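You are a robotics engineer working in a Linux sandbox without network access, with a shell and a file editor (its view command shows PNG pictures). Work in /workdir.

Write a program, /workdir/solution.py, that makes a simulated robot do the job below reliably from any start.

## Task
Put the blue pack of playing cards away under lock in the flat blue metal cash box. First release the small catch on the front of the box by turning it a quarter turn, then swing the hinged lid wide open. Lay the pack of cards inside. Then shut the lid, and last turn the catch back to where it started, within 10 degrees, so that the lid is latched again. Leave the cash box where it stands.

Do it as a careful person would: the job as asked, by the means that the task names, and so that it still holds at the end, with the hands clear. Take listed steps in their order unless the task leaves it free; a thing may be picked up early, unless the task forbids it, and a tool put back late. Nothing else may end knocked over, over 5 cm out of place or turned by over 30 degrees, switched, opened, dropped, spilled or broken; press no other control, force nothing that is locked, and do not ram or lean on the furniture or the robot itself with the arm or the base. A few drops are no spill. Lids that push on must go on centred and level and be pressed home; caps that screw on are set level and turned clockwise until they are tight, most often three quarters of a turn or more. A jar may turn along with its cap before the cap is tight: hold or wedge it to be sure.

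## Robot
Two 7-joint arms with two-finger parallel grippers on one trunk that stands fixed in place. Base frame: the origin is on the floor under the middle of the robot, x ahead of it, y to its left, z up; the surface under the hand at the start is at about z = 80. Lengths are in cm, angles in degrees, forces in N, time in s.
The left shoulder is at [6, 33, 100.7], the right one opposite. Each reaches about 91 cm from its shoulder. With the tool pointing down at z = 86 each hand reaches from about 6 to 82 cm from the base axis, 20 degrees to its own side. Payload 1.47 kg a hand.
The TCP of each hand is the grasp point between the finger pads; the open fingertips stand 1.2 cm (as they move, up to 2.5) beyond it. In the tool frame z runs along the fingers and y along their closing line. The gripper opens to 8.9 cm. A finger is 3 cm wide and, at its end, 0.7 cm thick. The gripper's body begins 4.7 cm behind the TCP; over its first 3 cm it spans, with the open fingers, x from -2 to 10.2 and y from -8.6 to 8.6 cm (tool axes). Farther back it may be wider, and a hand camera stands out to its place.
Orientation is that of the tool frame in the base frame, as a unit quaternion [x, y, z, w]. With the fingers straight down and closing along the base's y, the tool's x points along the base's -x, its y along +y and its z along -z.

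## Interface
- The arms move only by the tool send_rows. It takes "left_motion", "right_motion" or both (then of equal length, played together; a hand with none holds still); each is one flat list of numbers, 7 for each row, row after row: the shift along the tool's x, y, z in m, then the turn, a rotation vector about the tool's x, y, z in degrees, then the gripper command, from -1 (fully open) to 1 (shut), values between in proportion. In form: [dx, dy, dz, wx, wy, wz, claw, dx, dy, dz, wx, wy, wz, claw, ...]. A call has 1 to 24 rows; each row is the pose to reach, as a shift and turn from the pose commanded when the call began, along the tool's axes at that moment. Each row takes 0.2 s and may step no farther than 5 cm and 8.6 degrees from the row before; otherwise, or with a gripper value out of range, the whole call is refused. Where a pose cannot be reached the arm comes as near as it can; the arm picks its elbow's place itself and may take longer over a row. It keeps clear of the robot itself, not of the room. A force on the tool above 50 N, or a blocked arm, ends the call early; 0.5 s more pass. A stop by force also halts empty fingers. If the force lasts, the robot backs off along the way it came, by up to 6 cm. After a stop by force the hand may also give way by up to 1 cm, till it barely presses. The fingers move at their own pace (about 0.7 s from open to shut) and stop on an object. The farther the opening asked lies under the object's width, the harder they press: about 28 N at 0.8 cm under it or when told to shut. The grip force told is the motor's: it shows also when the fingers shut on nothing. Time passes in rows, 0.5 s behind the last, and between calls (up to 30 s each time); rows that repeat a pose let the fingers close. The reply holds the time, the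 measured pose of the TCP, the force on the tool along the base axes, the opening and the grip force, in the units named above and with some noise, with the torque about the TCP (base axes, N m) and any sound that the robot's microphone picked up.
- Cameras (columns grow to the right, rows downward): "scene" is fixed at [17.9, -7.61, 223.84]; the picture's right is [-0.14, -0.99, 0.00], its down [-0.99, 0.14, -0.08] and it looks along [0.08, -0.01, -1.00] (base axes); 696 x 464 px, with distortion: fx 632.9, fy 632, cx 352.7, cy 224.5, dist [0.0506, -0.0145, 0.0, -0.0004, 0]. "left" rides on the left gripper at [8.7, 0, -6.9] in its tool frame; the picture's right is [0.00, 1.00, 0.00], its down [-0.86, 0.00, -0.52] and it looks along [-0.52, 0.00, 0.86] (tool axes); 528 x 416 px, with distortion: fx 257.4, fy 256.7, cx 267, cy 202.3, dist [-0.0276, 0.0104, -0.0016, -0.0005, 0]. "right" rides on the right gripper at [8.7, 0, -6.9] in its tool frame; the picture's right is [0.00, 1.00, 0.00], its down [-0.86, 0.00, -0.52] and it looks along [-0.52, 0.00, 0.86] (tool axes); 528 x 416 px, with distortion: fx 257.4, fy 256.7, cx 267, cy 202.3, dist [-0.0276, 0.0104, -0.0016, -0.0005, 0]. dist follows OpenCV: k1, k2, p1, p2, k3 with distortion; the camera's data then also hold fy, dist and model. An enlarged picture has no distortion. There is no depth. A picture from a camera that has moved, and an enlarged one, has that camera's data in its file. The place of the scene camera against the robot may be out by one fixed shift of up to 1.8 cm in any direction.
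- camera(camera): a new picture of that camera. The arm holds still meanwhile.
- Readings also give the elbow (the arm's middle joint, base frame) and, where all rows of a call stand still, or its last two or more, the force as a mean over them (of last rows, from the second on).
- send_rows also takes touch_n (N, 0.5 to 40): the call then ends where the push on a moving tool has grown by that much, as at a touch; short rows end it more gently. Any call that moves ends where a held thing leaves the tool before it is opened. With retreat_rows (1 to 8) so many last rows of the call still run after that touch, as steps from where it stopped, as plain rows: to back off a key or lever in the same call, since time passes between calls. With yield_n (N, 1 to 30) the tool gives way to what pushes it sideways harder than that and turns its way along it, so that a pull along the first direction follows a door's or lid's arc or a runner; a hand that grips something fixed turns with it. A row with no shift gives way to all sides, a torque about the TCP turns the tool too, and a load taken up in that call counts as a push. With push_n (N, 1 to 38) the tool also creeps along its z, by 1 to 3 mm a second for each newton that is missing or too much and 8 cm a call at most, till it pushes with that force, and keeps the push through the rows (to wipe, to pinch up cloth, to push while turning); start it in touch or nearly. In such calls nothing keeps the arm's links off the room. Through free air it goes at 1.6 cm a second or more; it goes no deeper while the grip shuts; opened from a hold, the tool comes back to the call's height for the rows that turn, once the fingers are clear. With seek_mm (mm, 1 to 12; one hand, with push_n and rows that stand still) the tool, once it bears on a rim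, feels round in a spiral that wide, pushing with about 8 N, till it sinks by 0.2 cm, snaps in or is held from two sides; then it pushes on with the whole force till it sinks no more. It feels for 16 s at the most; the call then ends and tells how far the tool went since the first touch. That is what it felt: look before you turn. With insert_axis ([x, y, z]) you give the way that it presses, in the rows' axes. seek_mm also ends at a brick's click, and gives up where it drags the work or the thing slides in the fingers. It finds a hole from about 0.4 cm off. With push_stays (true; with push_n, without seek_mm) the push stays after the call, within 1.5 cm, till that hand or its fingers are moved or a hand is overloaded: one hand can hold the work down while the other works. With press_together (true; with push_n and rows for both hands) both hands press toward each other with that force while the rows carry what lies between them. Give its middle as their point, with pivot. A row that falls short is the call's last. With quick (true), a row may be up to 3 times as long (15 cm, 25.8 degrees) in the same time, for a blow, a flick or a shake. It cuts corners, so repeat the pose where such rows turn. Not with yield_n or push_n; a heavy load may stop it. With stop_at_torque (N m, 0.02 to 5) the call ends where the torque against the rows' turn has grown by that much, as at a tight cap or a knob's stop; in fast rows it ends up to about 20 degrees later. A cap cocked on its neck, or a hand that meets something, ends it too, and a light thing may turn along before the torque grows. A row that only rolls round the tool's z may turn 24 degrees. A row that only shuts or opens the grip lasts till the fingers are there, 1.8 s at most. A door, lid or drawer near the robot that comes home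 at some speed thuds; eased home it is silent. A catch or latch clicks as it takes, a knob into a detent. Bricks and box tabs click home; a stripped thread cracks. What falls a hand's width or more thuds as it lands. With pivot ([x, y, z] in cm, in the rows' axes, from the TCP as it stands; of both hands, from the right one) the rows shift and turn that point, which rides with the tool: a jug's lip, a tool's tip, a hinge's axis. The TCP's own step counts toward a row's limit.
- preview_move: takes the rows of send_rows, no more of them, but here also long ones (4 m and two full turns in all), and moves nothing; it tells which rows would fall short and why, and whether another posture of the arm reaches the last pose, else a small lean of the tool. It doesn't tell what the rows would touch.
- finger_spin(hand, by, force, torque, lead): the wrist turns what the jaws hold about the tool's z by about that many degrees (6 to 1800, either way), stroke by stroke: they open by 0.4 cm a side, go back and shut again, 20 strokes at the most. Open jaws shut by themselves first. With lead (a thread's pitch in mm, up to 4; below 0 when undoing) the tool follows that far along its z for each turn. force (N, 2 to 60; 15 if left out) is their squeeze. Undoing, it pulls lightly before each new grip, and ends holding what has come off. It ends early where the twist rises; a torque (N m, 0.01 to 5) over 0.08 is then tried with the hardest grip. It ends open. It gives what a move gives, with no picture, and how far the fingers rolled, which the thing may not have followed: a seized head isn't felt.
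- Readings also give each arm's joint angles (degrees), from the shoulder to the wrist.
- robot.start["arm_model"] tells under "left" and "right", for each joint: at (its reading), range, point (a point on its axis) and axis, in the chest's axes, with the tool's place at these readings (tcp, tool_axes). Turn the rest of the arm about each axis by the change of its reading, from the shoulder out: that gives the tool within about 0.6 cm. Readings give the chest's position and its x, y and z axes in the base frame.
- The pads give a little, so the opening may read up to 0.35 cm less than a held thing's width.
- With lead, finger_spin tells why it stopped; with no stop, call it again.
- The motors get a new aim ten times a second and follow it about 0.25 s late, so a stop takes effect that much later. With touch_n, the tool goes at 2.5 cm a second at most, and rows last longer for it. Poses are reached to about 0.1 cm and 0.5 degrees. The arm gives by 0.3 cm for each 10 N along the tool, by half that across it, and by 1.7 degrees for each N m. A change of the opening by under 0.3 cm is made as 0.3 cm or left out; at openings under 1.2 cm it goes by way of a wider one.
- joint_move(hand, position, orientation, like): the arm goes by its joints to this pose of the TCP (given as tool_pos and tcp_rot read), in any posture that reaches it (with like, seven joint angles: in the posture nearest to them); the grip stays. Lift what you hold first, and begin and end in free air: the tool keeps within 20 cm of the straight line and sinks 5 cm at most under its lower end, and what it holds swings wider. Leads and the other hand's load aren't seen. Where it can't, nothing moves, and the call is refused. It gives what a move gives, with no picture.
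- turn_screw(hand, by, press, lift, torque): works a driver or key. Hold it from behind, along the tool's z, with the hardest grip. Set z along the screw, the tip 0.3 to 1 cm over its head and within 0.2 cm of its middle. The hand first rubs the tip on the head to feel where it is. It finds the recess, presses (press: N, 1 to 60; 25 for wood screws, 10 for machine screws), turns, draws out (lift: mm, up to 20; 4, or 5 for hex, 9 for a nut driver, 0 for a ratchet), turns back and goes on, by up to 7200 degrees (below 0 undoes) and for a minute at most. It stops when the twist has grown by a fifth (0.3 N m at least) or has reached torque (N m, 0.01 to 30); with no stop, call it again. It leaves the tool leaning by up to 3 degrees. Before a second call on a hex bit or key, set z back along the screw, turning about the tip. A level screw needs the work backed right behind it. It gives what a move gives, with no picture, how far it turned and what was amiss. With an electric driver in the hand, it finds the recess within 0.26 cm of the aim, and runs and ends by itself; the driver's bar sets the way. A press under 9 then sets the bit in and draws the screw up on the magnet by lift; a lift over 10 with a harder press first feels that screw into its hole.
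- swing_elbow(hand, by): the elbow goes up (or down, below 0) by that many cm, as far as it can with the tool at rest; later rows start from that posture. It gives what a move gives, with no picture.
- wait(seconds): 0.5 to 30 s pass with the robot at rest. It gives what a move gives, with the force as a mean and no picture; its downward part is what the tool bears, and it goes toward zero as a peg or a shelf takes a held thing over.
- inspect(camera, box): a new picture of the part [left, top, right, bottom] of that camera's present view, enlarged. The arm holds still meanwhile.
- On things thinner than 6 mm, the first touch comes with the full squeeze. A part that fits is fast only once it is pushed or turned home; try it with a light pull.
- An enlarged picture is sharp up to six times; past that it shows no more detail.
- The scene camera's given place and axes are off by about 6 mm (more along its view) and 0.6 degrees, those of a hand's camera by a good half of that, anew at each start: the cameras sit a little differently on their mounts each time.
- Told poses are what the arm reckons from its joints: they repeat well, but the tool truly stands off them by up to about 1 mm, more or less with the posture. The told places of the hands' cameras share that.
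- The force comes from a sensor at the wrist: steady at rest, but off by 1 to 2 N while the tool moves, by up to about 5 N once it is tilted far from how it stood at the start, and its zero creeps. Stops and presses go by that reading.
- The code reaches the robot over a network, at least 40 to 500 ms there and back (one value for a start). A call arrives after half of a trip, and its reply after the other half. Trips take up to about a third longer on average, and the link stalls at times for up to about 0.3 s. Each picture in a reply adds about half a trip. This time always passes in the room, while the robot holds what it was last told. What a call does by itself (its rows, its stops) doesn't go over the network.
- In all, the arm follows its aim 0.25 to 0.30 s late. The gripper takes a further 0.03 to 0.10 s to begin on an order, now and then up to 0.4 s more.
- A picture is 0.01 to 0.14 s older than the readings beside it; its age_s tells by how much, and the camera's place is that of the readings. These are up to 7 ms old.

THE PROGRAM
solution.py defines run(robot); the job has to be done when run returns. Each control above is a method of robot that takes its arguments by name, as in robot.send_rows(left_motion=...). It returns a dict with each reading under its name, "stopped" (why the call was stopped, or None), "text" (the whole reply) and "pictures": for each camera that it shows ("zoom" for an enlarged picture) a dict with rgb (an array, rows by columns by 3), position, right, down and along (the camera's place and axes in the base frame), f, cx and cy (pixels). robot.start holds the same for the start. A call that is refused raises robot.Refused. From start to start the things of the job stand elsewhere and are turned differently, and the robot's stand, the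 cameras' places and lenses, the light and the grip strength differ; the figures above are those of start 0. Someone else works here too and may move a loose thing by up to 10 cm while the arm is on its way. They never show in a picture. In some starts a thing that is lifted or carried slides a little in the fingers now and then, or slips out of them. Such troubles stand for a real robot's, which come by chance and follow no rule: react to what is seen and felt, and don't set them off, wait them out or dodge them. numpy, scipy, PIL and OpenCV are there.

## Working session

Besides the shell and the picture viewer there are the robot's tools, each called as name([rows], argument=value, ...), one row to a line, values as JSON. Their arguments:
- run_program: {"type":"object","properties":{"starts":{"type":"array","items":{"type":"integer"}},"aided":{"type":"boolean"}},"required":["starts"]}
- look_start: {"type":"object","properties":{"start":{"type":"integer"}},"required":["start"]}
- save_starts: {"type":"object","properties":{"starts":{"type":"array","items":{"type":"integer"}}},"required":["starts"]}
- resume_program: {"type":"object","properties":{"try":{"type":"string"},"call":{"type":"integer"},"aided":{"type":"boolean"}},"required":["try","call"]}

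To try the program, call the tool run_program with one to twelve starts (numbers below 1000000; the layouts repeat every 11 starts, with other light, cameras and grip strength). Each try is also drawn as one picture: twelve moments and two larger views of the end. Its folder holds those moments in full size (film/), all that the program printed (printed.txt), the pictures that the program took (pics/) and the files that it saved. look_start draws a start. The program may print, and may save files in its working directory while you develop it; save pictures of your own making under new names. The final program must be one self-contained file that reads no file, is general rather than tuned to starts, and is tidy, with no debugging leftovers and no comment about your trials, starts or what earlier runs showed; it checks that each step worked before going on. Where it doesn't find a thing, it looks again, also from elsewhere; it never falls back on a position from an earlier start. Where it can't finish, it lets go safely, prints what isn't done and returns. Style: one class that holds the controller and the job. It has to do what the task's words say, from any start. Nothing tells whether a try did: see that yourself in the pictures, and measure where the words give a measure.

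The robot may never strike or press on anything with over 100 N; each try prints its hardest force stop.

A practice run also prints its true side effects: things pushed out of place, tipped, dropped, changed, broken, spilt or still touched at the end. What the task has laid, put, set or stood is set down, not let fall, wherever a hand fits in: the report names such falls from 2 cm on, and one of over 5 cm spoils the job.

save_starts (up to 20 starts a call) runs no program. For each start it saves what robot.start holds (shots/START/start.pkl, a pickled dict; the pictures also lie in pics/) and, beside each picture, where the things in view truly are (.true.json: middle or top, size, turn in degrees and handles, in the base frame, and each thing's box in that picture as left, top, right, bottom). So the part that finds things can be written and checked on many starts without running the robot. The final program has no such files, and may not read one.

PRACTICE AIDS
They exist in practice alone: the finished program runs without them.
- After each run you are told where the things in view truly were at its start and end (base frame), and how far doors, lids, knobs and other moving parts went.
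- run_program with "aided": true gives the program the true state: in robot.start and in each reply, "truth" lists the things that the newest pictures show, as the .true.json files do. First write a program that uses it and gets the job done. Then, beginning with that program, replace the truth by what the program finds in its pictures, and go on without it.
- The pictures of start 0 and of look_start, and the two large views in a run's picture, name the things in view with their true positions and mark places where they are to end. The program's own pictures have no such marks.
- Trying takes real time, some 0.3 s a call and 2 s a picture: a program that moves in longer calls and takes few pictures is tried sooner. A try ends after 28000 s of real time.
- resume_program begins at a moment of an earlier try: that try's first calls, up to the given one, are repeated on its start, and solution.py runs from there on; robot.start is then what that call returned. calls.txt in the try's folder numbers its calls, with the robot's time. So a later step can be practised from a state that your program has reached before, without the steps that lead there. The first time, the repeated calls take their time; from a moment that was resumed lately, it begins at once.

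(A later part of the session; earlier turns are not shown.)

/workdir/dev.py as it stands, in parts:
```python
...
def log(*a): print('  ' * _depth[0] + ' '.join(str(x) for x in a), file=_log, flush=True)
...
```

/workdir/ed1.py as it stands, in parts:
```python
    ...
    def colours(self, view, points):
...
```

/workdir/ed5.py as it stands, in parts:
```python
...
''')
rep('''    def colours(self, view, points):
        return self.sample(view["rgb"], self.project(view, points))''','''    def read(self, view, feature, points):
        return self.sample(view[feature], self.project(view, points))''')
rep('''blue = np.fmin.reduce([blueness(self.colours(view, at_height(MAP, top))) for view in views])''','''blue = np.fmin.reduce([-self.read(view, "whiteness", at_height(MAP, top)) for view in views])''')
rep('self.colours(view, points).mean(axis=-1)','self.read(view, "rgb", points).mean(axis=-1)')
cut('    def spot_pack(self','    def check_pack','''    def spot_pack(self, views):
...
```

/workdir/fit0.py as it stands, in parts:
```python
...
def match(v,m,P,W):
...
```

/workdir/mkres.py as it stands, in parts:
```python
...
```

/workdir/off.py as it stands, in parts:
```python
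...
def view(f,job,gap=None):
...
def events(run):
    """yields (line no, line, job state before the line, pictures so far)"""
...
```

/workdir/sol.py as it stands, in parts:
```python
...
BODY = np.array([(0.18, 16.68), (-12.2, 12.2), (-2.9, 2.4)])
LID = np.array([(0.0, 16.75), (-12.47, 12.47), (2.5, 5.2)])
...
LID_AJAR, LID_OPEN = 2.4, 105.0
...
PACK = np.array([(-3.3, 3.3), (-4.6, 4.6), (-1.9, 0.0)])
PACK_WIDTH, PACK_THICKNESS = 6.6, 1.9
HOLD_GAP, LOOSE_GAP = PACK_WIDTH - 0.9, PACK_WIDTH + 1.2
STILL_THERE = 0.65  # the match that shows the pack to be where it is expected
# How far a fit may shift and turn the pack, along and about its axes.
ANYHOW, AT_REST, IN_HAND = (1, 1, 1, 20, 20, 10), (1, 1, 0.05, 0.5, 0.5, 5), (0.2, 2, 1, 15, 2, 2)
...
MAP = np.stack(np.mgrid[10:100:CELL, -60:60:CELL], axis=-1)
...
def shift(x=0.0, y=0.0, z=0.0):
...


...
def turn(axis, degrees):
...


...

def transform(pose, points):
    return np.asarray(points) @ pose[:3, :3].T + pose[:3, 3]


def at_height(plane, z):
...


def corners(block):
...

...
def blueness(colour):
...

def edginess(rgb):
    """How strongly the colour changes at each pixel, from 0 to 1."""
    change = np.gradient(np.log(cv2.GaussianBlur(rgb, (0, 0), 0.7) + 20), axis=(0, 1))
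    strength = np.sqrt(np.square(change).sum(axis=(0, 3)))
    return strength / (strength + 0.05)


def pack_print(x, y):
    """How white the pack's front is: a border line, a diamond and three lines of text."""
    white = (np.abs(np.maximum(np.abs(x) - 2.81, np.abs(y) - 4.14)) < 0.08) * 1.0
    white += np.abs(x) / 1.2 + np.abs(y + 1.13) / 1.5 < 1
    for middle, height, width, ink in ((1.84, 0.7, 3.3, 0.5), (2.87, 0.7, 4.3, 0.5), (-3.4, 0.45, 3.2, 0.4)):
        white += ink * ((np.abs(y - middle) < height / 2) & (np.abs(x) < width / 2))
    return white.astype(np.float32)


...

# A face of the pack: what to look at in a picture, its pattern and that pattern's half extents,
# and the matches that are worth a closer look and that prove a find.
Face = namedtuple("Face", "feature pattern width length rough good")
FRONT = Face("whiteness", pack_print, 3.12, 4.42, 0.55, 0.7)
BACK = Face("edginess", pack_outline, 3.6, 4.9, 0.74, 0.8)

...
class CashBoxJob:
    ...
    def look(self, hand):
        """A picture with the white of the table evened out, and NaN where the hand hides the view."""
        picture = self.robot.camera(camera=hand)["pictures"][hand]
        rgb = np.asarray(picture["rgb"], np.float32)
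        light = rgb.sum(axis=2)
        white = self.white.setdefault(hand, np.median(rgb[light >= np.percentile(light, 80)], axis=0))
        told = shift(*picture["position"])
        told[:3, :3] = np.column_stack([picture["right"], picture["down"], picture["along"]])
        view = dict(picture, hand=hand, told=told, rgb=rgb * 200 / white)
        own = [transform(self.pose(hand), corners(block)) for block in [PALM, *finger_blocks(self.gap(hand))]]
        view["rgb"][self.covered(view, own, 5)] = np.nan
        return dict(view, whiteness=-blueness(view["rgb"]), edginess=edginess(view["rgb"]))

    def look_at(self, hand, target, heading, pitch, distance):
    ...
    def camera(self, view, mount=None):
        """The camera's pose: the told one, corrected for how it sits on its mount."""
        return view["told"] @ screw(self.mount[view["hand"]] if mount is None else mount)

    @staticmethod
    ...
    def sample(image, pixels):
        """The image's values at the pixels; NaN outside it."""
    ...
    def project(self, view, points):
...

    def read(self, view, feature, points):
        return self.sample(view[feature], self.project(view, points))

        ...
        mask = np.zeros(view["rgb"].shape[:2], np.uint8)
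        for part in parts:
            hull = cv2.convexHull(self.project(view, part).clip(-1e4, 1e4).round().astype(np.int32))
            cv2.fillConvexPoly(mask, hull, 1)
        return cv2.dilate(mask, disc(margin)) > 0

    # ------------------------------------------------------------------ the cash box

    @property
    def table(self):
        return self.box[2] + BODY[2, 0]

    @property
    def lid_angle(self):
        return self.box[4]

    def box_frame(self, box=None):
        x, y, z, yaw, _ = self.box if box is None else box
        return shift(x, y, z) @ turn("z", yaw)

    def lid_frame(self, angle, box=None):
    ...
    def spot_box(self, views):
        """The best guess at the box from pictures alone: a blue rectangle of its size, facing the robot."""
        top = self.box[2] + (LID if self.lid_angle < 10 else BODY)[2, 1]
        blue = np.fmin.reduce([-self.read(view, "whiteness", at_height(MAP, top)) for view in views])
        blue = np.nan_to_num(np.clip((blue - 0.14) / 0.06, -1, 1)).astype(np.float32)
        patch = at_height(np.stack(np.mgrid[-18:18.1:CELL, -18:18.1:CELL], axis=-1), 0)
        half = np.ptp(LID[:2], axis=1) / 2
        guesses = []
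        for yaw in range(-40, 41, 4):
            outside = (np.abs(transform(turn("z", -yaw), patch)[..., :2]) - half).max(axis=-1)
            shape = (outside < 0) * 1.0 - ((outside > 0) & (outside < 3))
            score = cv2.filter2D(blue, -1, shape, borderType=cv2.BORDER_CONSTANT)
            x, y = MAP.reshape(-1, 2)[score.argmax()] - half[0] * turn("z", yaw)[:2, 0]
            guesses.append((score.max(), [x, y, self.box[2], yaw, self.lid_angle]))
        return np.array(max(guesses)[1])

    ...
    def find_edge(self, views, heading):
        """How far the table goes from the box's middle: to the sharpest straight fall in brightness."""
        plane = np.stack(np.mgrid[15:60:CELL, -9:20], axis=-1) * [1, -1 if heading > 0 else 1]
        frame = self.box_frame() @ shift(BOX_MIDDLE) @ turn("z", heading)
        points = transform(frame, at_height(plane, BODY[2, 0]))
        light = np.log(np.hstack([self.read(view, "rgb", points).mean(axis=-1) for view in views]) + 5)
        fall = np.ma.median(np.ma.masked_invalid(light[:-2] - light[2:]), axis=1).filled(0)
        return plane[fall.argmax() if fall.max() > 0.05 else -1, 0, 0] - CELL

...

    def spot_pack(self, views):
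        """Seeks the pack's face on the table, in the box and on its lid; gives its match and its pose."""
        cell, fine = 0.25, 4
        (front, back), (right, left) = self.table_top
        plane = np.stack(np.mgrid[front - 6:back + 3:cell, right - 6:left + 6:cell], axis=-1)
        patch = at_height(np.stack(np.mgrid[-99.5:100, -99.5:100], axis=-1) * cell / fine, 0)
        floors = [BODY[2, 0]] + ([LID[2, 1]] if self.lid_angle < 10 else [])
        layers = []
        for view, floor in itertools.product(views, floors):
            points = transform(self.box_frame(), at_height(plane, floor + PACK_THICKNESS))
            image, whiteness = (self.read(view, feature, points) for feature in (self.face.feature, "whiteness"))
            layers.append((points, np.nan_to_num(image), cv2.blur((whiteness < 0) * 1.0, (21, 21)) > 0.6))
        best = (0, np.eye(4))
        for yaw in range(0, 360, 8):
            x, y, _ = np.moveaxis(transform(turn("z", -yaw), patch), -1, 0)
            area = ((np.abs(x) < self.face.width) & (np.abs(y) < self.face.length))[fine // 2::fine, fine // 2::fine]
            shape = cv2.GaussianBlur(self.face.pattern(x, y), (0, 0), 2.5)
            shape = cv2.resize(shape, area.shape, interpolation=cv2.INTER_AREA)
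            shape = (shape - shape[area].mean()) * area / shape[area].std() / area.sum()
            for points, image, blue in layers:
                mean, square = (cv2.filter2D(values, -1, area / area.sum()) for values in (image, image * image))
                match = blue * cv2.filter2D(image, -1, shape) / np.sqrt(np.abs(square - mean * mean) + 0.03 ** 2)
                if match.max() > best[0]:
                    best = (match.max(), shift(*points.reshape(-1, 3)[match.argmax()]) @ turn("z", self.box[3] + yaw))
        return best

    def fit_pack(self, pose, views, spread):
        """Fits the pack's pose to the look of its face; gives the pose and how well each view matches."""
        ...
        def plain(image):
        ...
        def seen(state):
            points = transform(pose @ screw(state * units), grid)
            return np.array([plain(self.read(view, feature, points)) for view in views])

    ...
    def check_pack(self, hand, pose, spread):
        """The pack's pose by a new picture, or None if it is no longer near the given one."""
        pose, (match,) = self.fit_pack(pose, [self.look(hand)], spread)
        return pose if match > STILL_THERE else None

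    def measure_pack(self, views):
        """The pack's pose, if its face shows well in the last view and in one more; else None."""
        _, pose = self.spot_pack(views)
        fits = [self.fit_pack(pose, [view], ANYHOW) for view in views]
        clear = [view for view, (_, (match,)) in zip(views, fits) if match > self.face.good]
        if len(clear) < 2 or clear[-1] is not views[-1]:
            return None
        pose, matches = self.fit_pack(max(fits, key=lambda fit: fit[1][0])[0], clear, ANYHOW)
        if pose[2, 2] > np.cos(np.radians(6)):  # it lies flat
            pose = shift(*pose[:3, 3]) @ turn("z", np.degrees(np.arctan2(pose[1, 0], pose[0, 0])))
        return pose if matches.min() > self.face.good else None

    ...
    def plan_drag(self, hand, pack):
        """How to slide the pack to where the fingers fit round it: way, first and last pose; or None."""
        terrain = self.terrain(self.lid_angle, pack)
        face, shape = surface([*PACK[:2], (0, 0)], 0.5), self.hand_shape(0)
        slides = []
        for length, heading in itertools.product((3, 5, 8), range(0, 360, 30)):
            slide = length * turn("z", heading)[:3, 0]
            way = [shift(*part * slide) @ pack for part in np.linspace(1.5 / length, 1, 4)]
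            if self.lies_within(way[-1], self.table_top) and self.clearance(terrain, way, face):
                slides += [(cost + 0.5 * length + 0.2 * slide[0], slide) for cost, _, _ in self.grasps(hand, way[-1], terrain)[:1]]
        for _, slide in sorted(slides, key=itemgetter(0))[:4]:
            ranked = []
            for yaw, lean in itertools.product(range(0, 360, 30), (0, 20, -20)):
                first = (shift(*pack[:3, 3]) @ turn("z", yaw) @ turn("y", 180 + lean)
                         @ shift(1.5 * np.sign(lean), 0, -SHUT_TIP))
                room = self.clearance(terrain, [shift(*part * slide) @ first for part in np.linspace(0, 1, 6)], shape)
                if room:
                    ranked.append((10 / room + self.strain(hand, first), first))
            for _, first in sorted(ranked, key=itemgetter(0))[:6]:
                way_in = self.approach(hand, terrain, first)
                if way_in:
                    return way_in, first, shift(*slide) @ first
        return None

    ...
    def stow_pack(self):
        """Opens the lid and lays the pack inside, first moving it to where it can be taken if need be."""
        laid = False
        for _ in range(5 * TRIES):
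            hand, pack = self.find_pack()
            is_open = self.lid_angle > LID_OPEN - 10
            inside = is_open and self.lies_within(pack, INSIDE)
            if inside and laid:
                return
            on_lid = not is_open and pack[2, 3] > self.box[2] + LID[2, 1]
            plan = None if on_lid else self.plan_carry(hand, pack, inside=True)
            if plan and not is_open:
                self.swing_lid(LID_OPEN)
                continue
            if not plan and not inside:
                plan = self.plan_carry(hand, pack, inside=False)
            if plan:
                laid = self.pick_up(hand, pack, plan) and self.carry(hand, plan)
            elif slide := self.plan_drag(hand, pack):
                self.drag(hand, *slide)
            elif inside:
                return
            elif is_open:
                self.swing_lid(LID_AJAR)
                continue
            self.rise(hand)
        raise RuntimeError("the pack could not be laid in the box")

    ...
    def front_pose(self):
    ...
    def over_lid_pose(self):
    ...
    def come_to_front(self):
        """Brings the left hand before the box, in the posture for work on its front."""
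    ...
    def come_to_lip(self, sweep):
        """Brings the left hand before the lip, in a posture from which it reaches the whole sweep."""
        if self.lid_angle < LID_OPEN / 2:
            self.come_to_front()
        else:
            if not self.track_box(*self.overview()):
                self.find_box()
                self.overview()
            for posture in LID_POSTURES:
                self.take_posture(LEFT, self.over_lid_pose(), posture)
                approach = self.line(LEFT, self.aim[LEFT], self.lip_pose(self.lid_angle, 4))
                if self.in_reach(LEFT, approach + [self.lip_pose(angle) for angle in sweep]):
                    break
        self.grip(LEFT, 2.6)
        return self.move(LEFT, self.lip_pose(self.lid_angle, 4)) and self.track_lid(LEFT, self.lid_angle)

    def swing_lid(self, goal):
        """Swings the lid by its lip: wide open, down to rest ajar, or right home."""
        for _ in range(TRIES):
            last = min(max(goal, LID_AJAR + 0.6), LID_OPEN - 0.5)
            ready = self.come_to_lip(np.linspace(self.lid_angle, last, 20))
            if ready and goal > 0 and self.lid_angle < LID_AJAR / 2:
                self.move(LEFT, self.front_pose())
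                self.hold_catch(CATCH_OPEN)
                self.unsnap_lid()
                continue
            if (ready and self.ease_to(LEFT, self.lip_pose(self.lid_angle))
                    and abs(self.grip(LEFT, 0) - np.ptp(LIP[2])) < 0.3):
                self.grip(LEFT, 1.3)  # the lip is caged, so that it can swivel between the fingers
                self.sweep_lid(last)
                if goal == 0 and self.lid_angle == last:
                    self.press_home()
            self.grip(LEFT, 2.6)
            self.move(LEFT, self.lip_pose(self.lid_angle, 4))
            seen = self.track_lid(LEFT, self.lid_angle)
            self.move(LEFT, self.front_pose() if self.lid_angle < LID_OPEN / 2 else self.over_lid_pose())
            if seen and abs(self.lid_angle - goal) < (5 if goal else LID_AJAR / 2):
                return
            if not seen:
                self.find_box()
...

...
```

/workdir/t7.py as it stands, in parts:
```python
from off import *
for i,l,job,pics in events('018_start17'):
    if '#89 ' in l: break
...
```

```bash
cd /workdir && cat > ed7.py <<'EOF'
s=open('sol.py').read()
def rep(a,b,n=1):
    global s
    assert s.count(a)==n,(s.count(a),a)
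    s=s.replace(a,b)
def cut(a,b,new):
    global s
    i=s.index(a); j=s.index(b,i); s=s[:i]+new+s[j:]
cut('def edginess(rgb)','def pack_print','''def whiteness(rgb, _cell):
    return -blueness(rgb)


def edginess(rgb, cell):
    """How sharply the colour changes, from 0 to 1, in an image with so many cm to the pixel."""
    change = np.gradient(np.log(cv2.GaussianBlur(rgb, (0, 0), 0.12 / cell) + 20), cell, axis=(0, 1))
    strength = np.sqrt(np.square(change).sum(axis=(0, 3)))
    return strength / (strength + 0.3)


''')
rep('Face("whiteness",','Face(whiteness,'); rep('Face("edginess",','Face(edginess,')
rep('''        return dict(view, whiteness=-blueness(view["rgb"]), edginess=edginess(view["rgb"]))
''','''        return view
''')
rep('''    def read(self, view, feature, points):
        return self.sample(view[feature], self.project(view, points))''','''    def colours(self, view, points):
        return self.sample(view["rgb"], self.project(view, points))''')
rep('-self.read(view, "whiteness", at_height(MAP, top))','blueness(self.colours(view, at_height(MAP, top)))')
rep('self.read(view, "rgb", points)','self.colours(view, points)')
rep('''            image, whiteness = (self.read(view, feature, points) for feature in (self.face.feature, "whiteness"))
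            layers.append((points, np.nan_to_num(image), cv2.blur((whiteness < 0) * 1.0, (21, 21)) > 0.6))
''','''            rgb = self.colours(view, points)
            blue = cv2.blur((blueness(rgb) > 0.05) * 1.0, (21, 21)) > 0.6
            layers.append((points, np.nan_to_num(self.face.feature(rgb, cell)), blue))
''')
rep('plain(self.read(view, feature, points))','plain(feature(self.colours(view, points), cell))')
open('sol.py','w').write(s)
EOF
python ed7.py; cat > t8.py <<'EOF'
from off import *
for i,l,job,pics in events('018_start17'):
    if '#89 ' in l: break
view(pics[0],job); view(pics[1],job); job.face=BACK
P=sorted(glob.glob('runs/020_start17/pics/*.png')); L=open('runs/020_start17/log.txt').read().split('\n')
cams=[i for i,l in enumerate(L) if ' camera ' in l]; P=P[-len(cams):]
pose=shift(50.8,-7.2,82.25)@turn('z',94); ims=[]
for k,i in enumerate(cams):
    if 190<i<225:
        g=6.6 if 'gap 6.6' in L[i-2] else 8.9; v=view(P[k],job,g); p,m=job.fit_pack(pose,[v],AT_REST); print(i,P[k][-14:],g,m,p[:3,3],np.degrees(np.arctan2(p[1,0],p[0,0])), job.fit_pack(shift(0,3,0)@pose,[v],AT_REST)[1],job.fit_pack(shift(0,8,0)@pose,[v],AT_REST)[1],job.spot_pack([v])[0])
        grid=at_height(np.stack(np.mgrid[-4.6:4.6:.04,-6:6:.04],-1),0); c=job.colours(v,transform(pose,grid)); e=edginess(c,.04)
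        ims.append(np.vstack([np.nan_to_num(c).clip(0,255)[:,:,::-1],np.nan_to_num(e)[...,None]*[255,255,255]]).astype(np.uint8))
cv2.imwrite('m.png',np.hstack(ims[-4:]))
EOF
python t8.py
```

```text
191 /222_right.png 8.9 [0.91] [50.83 -7.21 82.25] 94.01052775270368 [0.39] [0.44] 0.8342564
193 /224_right.png 8.9 [0.9] [50.76 -7.21 82.26] 92.95041572317977 [0.38] [0.47] 0.871577
195 /226_right.png 8.9 [0.93] [50.85 -7.27 82.24] 93.87041260376299 [0.29] [0.57] 0.85208523
211 /233_right.png 8.9 [0.66] [50.98 -7.24 82.29] 93.09240499251989 [0.13] [0.36] 0.60901433
216 /235_right.png 8.9 [0.67] [50.88 -7.26 82.27] 93.74177038570711 [0.2] [0.32] 0.5325178
222 /238_right.png 6.6 [0.52] [50.89 -7.12 82.28] 93.62708757042977 [0.3] [-0.12] 0.38793567
```

View /workdir/m.png

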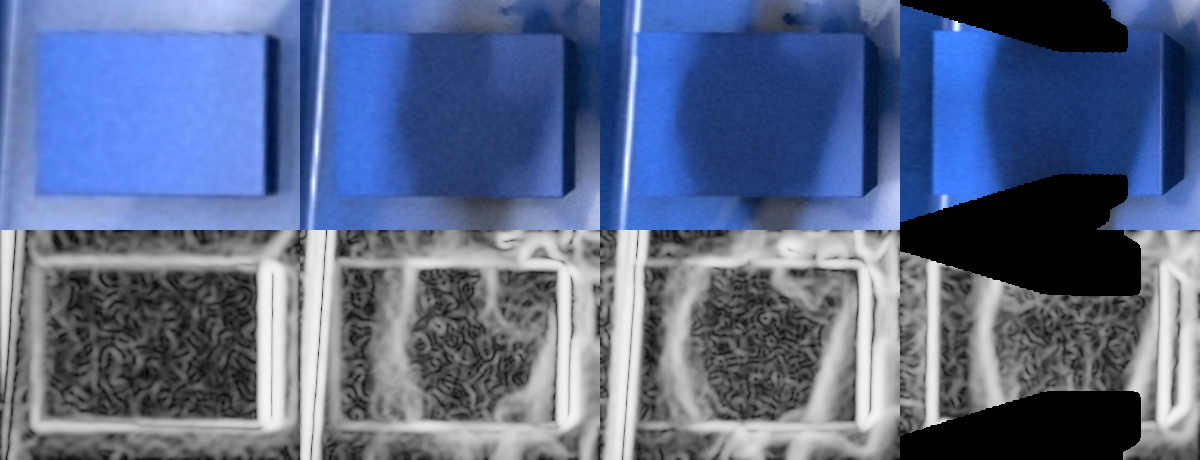

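```bash
cd /workdir && cat > ed8.py <<'EOF'
s=open('sol.py').read()
def rep(a,b,n=1):
    global s
    assert s.count(a)==n,(s.count(a),a)
    s=s.replace(a,b)
rep('STILL_THERE = 0.65  # the match that shows the pack to be where it is expected\n','')
rep('''# A face of the pack: what to look at in a picture, its pattern and that pattern's half extents,
# and the matches that are worth a closer look and that prove a find.
Face = namedtuple("Face", "feature pattern width length rough good")''','''# A face of the pack: what to look at in a picture, its pattern and that pattern's half extents; then
# the matches that are worth a closer look, that prove a find and that do in the shade of the hand.
Face = namedtuple("Face", "feature pattern width length rough good shaded")''')
rep('0.55, 0.7)','0.55, 0.7, 0.65)'); rep('0.74, 0.8)','0.74, 0.8, 0.42)')
rep('match > STILL_THERE','match > self.face.shaded')
open('sol.py','w').write(s)
EOF
python ed8.py
python mkres.py 018_start17 89 "CASES=[(0.5,-90,8.6),(-0.6,-90,8.6),(1.5,-90,8.6),(0.6,-135,8.6),(2.5,-135,8.6),(-1,-135,8.6),(1,-170,8.6),(-1,-170,8.6),(4,-170,8.6)]
$(cat body1.txt)"
```

```text
(no output)
```

resume_program(try="018_start17", call=89, aided=true)

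```text
start 17: the program ran to its end; ended at 1129 s after 659 calls; force stops 0; side effects: none; picture: runs/021_start17/film.png
truly, at the start (base frame, cm): cash box catch middle [41.5, -6.0, 83.3], turned to 0.0 degrees (shut 0.0, open 90.0); cash box lid middle [49.6, -6.2, 87.5], turned to -0.0 degrees (shut 0.0, open 105.0); pack of cards middle [49.9, -27.5, 80.9], turned -137.0 degrees; cash box middle [50.3, -6.2, 82.6], turned -90.0 degrees
truly, at the end (base frame, cm): cash box catch middle [41.5, -5.9, 82.8], turned to 90.0 degrees (shut 0.0, open 90.0); cash box lid middle [63.1, -6.2, 93.4], turned to 105.0 degrees (shut 0.0, open 105.0); pack of cards middle [50.2, -20.9, 84.1], turned -180.0 degrees; cash box top [50.0, -6.2, 80.4], turned -90.0 degrees; ball of jute twine middle [57.0, 37.0, 83.7], turned 90.0 degrees; cash box middle [50.3, -6.2, 82.6], turned -90.0 degrees
truly, parts that move: cash box catch turns from 0 (shut) to 90 (open) degrees: 0 at the start, 0 to 90 on the way, 90 at the end; cash box lid turns from 0 (shut) to 105 (open) degrees: -0 at the start, -0 to 105 on the way, 105 at the end; right stock cupboard door turns from 0 (shut) to 108 (open) degrees: 0 at the start, 0 to 0 on the way, 0 at the end
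drop 0.5 -90 -> [ 8.24 -0.11 -1.6 ] -88.0 0 [6.6, 9.2, 1.9] call 68 recovered in 46
drop -0.6 -90 -> [  7.04 -20.91  -1.9 ] 102.0 180 [6.6, 9.2, 1.9] call 142 recovered in 44
drop 1.5 -90 -> [ 9.14 -4.31 -1.6 ] 90.0 0 [6.6, 9.2, 1.9] call 216 recovered in 46
drop 0.6 -135 -> [ 9.14 -8.11  1.1 ] -134.0 31 [6.6, 9.2, 1.9] call 292 recovered in 68
drop 2.5 -135 -> [ 9.04 -7.81  0.9 ] -124.0 31 [6.6, 9.2, 1.9] call 388 recovered in 44
drop -1 -135 -> [ 8.64 -0.01 -1.6 ] -89.0 0 [6.6, 9.2, 1.9] call 460 recovered in 44
drop 1 -170 -> [ 7.94 -9.11  1.1 ] -180.0 39 [6.6, 9.2, 1.9] call 532 recovered in 45
drop -1 -170 -> [  8.54 -14.61   1.2 ] -180.0 50 [6.6, 9.2, 1.9] call 607 File "solution.py", line 1126, in run
    if 'resume' in globals(): resume(job)
                              ~~~~~~^^^^^
  File "solution.py", line 1144, in resume
    job.stow_pack(); print('recovered in',_calls[0]-n)
    ~~~~~~~~~~~~~^^
  File "solution.py", line 848, in stow_pack
    hand, pack = self.find_pack()
                 ~~~~~~~~~~~~~~^^
  File "solution.py", line 1105, in g
    try: r = f(self, *a, **k)
             ~^^^^^^^^^^^^^^^
  File "solution.py", line 606, in find_pack
    raise RuntimeError("the pack of cards was not found")
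RuntimeError: the pack of cards was not found
```

```bash
cd /workdir && cat > ed9.py <<'EOF'
s=open('sol.py').read()
def rep(a,b,n=1):
    global s
    assert s.count(a)==n,(s.count(a),a)
    s=s.replace(a,b)
def cut(a,b,new):
    global s
    i=s.index(a); j=s.index(b,i); s=s[:i]+new+s[j:]
cut('    def spot_pack(self','        best = (0, np.eye(4))','''    def supports(self, cell):
        """Planes that the pack may lie on, each a frame and a grid: the table, and the lid or slopes on the rim."""
        (front, back), (right, left) = self.table_top
        whole = np.stack(np.mgrid[front - 6:back + 3:cell, right - 6:left + 6:cell], axis=-1)
        if self.is_open:
            frames = [shift(0, side, BODY[2, 1]) @ turn("x", slope) for side in BODY[1] for slope in (-50, 50)]
        else:
            frames = [shift(z=LID[2, 1])]
        part = np.stack(np.mgrid[-6:23:cell, -16:16:cell], axis=-1)
        return [(shift(z=BODY[2, 0]), whole)] + [(frame, part) for frame in frames]

    def spot_pack(self, views):
        """Seeks the pack's face wherever it may lie; gives the best match and the pose."""
        cell, fine = 0.25, 4
        layers = []
        for view, (frame, grid) in itertools.product(views, self.supports(cell)):
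            frame = self.box_frame() @ frame @ shift(z=PACK_THICKNESS)
            rgb = self.colours(view, transform(frame, at_height(grid, 0)))
            blue = cv2.blur((blueness(rgb) > 0.05) * 1.0, (21, 21)) > 0.6
            layers.append((frame, grid.reshape(-1, 2), np.nan_to_num(self.face.feature(rgb, cell)), blue))
        patch = at_height(np.stack(np.mgrid[-99.5:100, -99.5:100], axis=-1) * cell / fine, 0)
''')
rep('for points, image, blue in layers:','for frame, spots, image, blue in layers:')
rep('shift(*points.reshape(-1, 3)[match.argmax()]) @ turn("z", self.box[3] + yaw))','frame @ shift(*spots[match.argmax()]) @ turn("z", yaw))')
rep('''    def box_frame(self, box=None):''','''    @property
    def is_open(self):
        return self.lid_angle > LID_OPEN / 2

    def box_frame(self, box=None):''')
rep('(LID if self.lid_angle < 10 else BODY)','(BODY if self.is_open else LID)')
rep('''            is_open = self.lid_angle > LID_OPEN - 10
''','')
s=s.replace('= is_open and','= self.is_open and').replace('not is_open','not self.is_open').replace('elif is_open','elif self.is_open')
rep('''        if self.lid_angle < LID_OPEN / 2:
            self.come_to_front()
        else:
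''','''        if not self.is_open:
            self.come_to_front()
        else:
''')
rep('self.front_pose() if self.lid_angle < LID_OPEN / 2 else self.over_lid_pose()','self.over_lid_pose() if self.is_open else self.front_pose()')
rep('''            pose = shift(*pose[:3, 3]) @ turn("z", np.degrees(np.arctan2(pose[1, 0], pose[0, 0])))
''','''            pose = levelled(pose)
''')
rep('''def transform(pose''','''def levelled(pose):
    return shift(*pose[:3, 3]) @ turn("z", np.degrees(np.arctan2(pose[1, 0] - pose[0, 1], pose[0, 0] + pose[1, 1])))


def transform(pose''')
rep('''        slides = []
        for length''','''        flat = levelled(pack)
        flat[2, 3] = transform(pack, corners(PACK))[:, 2].min() + PACK_THICKNESS
        slides = []
        for length''')
rep('''shift(*part * slide) @ pack for part in np.linspace(1.5 / length, 1, 4)]''','''shift(*part * slide) @ flat for part in (0.6, 0.8, 1)]''')
open('sol.py','w').write(s)
EOF
python ed9.py; grep -n "is_open" sol.py; grep -n -B3 DROP runs/021_start17/log.txt | tail -4 | cut -c1-100; wc -l runs/021_start17/calls.txt; sed -n 694,697p runs/021_start17/calls.txt
python mkres.py 018_start17 89 "CASES=[(4,-170,8.6),(-2,-150,8.6),(-0.3,-110,8.6),(-2,-100,8.6),(0.3,-80,8.6),(-0.5,-140,8.6),(-2.5,-180,8.6)]
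$(cat body1.txt)"
```

```text
377:    def is_open(self):
475:        top = self.box[2] + (BODY if self.is_open else LID)[2, 1]
536:        if self.is_open:
867:            inside = self.is_open and self.lies_within(pack, INSIDE)
870:            on_lid = not self.is_open and pack[2, 3] > self.box[2] + LID[2, 1]
872:            if plan and not self.is_open:
883:            elif self.is_open:
988:        if not self.is_open:
1021:            self.move(LEFT, self.over_lid_pose() if self.is_open else self.front_pose())
1204-  #606 send_ r 19 [45.65, -19.53, 109.93] F [0.2, -0.6, -0.5] gap 8.53 q [63, -15, -38, 107, -9
1205-  #607 send_ r 2 [45.67, -19.52, 109.96] F [0.1, -0.7, -0.6] gap 8.88 q [63, -15, -38, 107, -9,
1206-#608 camera {'camera': 'right'}
1207:DROP -1 -170 {'name': 'pack of cards', 'centre': [50.2, -20.9, 84.1], 'size': [6.6, 9.2, 1.9], 
748 runs/021_start17/calls.txt
694 1041.3 s send_rows
695 1045.8 s send_rows
696 1046.8 s send_rows
697 1047.0 s camera
```

resume_program(try="021_start17", call=696, aided=true)

```text
start 17: the program ran to its end; ended at 1772 s after 405 calls; force stops 0; side effects: none; picture: runs/022_start17/film.png
truly, at the start (base frame, cm): cash box catch middle [41.5, -6.0, 83.3], turned to 0.0 degrees (shut 0.0, open 90.0); cash box lid middle [49.6, -6.2, 87.5], turned to -0.0 degrees (shut 0.0, open 105.0); pack of cards middle [49.9, -27.5, 80.9], turned -137.0 degrees; cash box middle [50.3, -6.2, 82.6], turned -90.0 degrees
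truly, at the end (base frame, cm): cash box catch middle [41.4, -7.1, 82.8], turned to 90.0 degrees (shut 0.0, open 90.0); cash box lid middle [63.0, -7.4, 93.4], turned to 105.0 degrees (shut 0.0, open 105.0); pack of cards middle [49.2, -15.5, 81.3], turned 82.0 degrees; cash box top [49.9, -7.4, 80.4], turned -90.0 degrees; cash box middle [50.2, -7.4, 82.6], turned -90.0 degrees; box lid middle [74.0, -25.0, 89.7], turned 90.0 degrees; ball of jute twine middle [57.0, 37.0, 83.7], turned 90.0 degrees; gift box middle [74.0, -25.0, 84.8], turned 90.0 degrees
truly, parts that move: cash box catch turns from 0 (shut) to 90 (open) degrees: 0 at the start, 0 to 90 on the way, 90 at the end; cash box lid turns from 0 (shut) to 105 (open) degrees: -0 at the start, -0 to 105 on the way, 105 at the end; right stock cupboard door turns from 0 (shut) to 108 (open) degrees: 0 at the start, 0 to 0 on the way, 0 at the end
Traceback (most recent call last):
  File "solution.py", line 1143, in run
    if 'resume' in globals(): resume(job)
                              ~~~~~~^^^^^
  File "solution.py", line 1154, in resume
    job.stow_pack()
    ~~~~~~~~~~~~~^^
  File "solution.py", line 887, in stow_pack
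    raise RuntimeError("the pack could not be laid in the box")
RuntimeError: the pack could not be laid in the box
```

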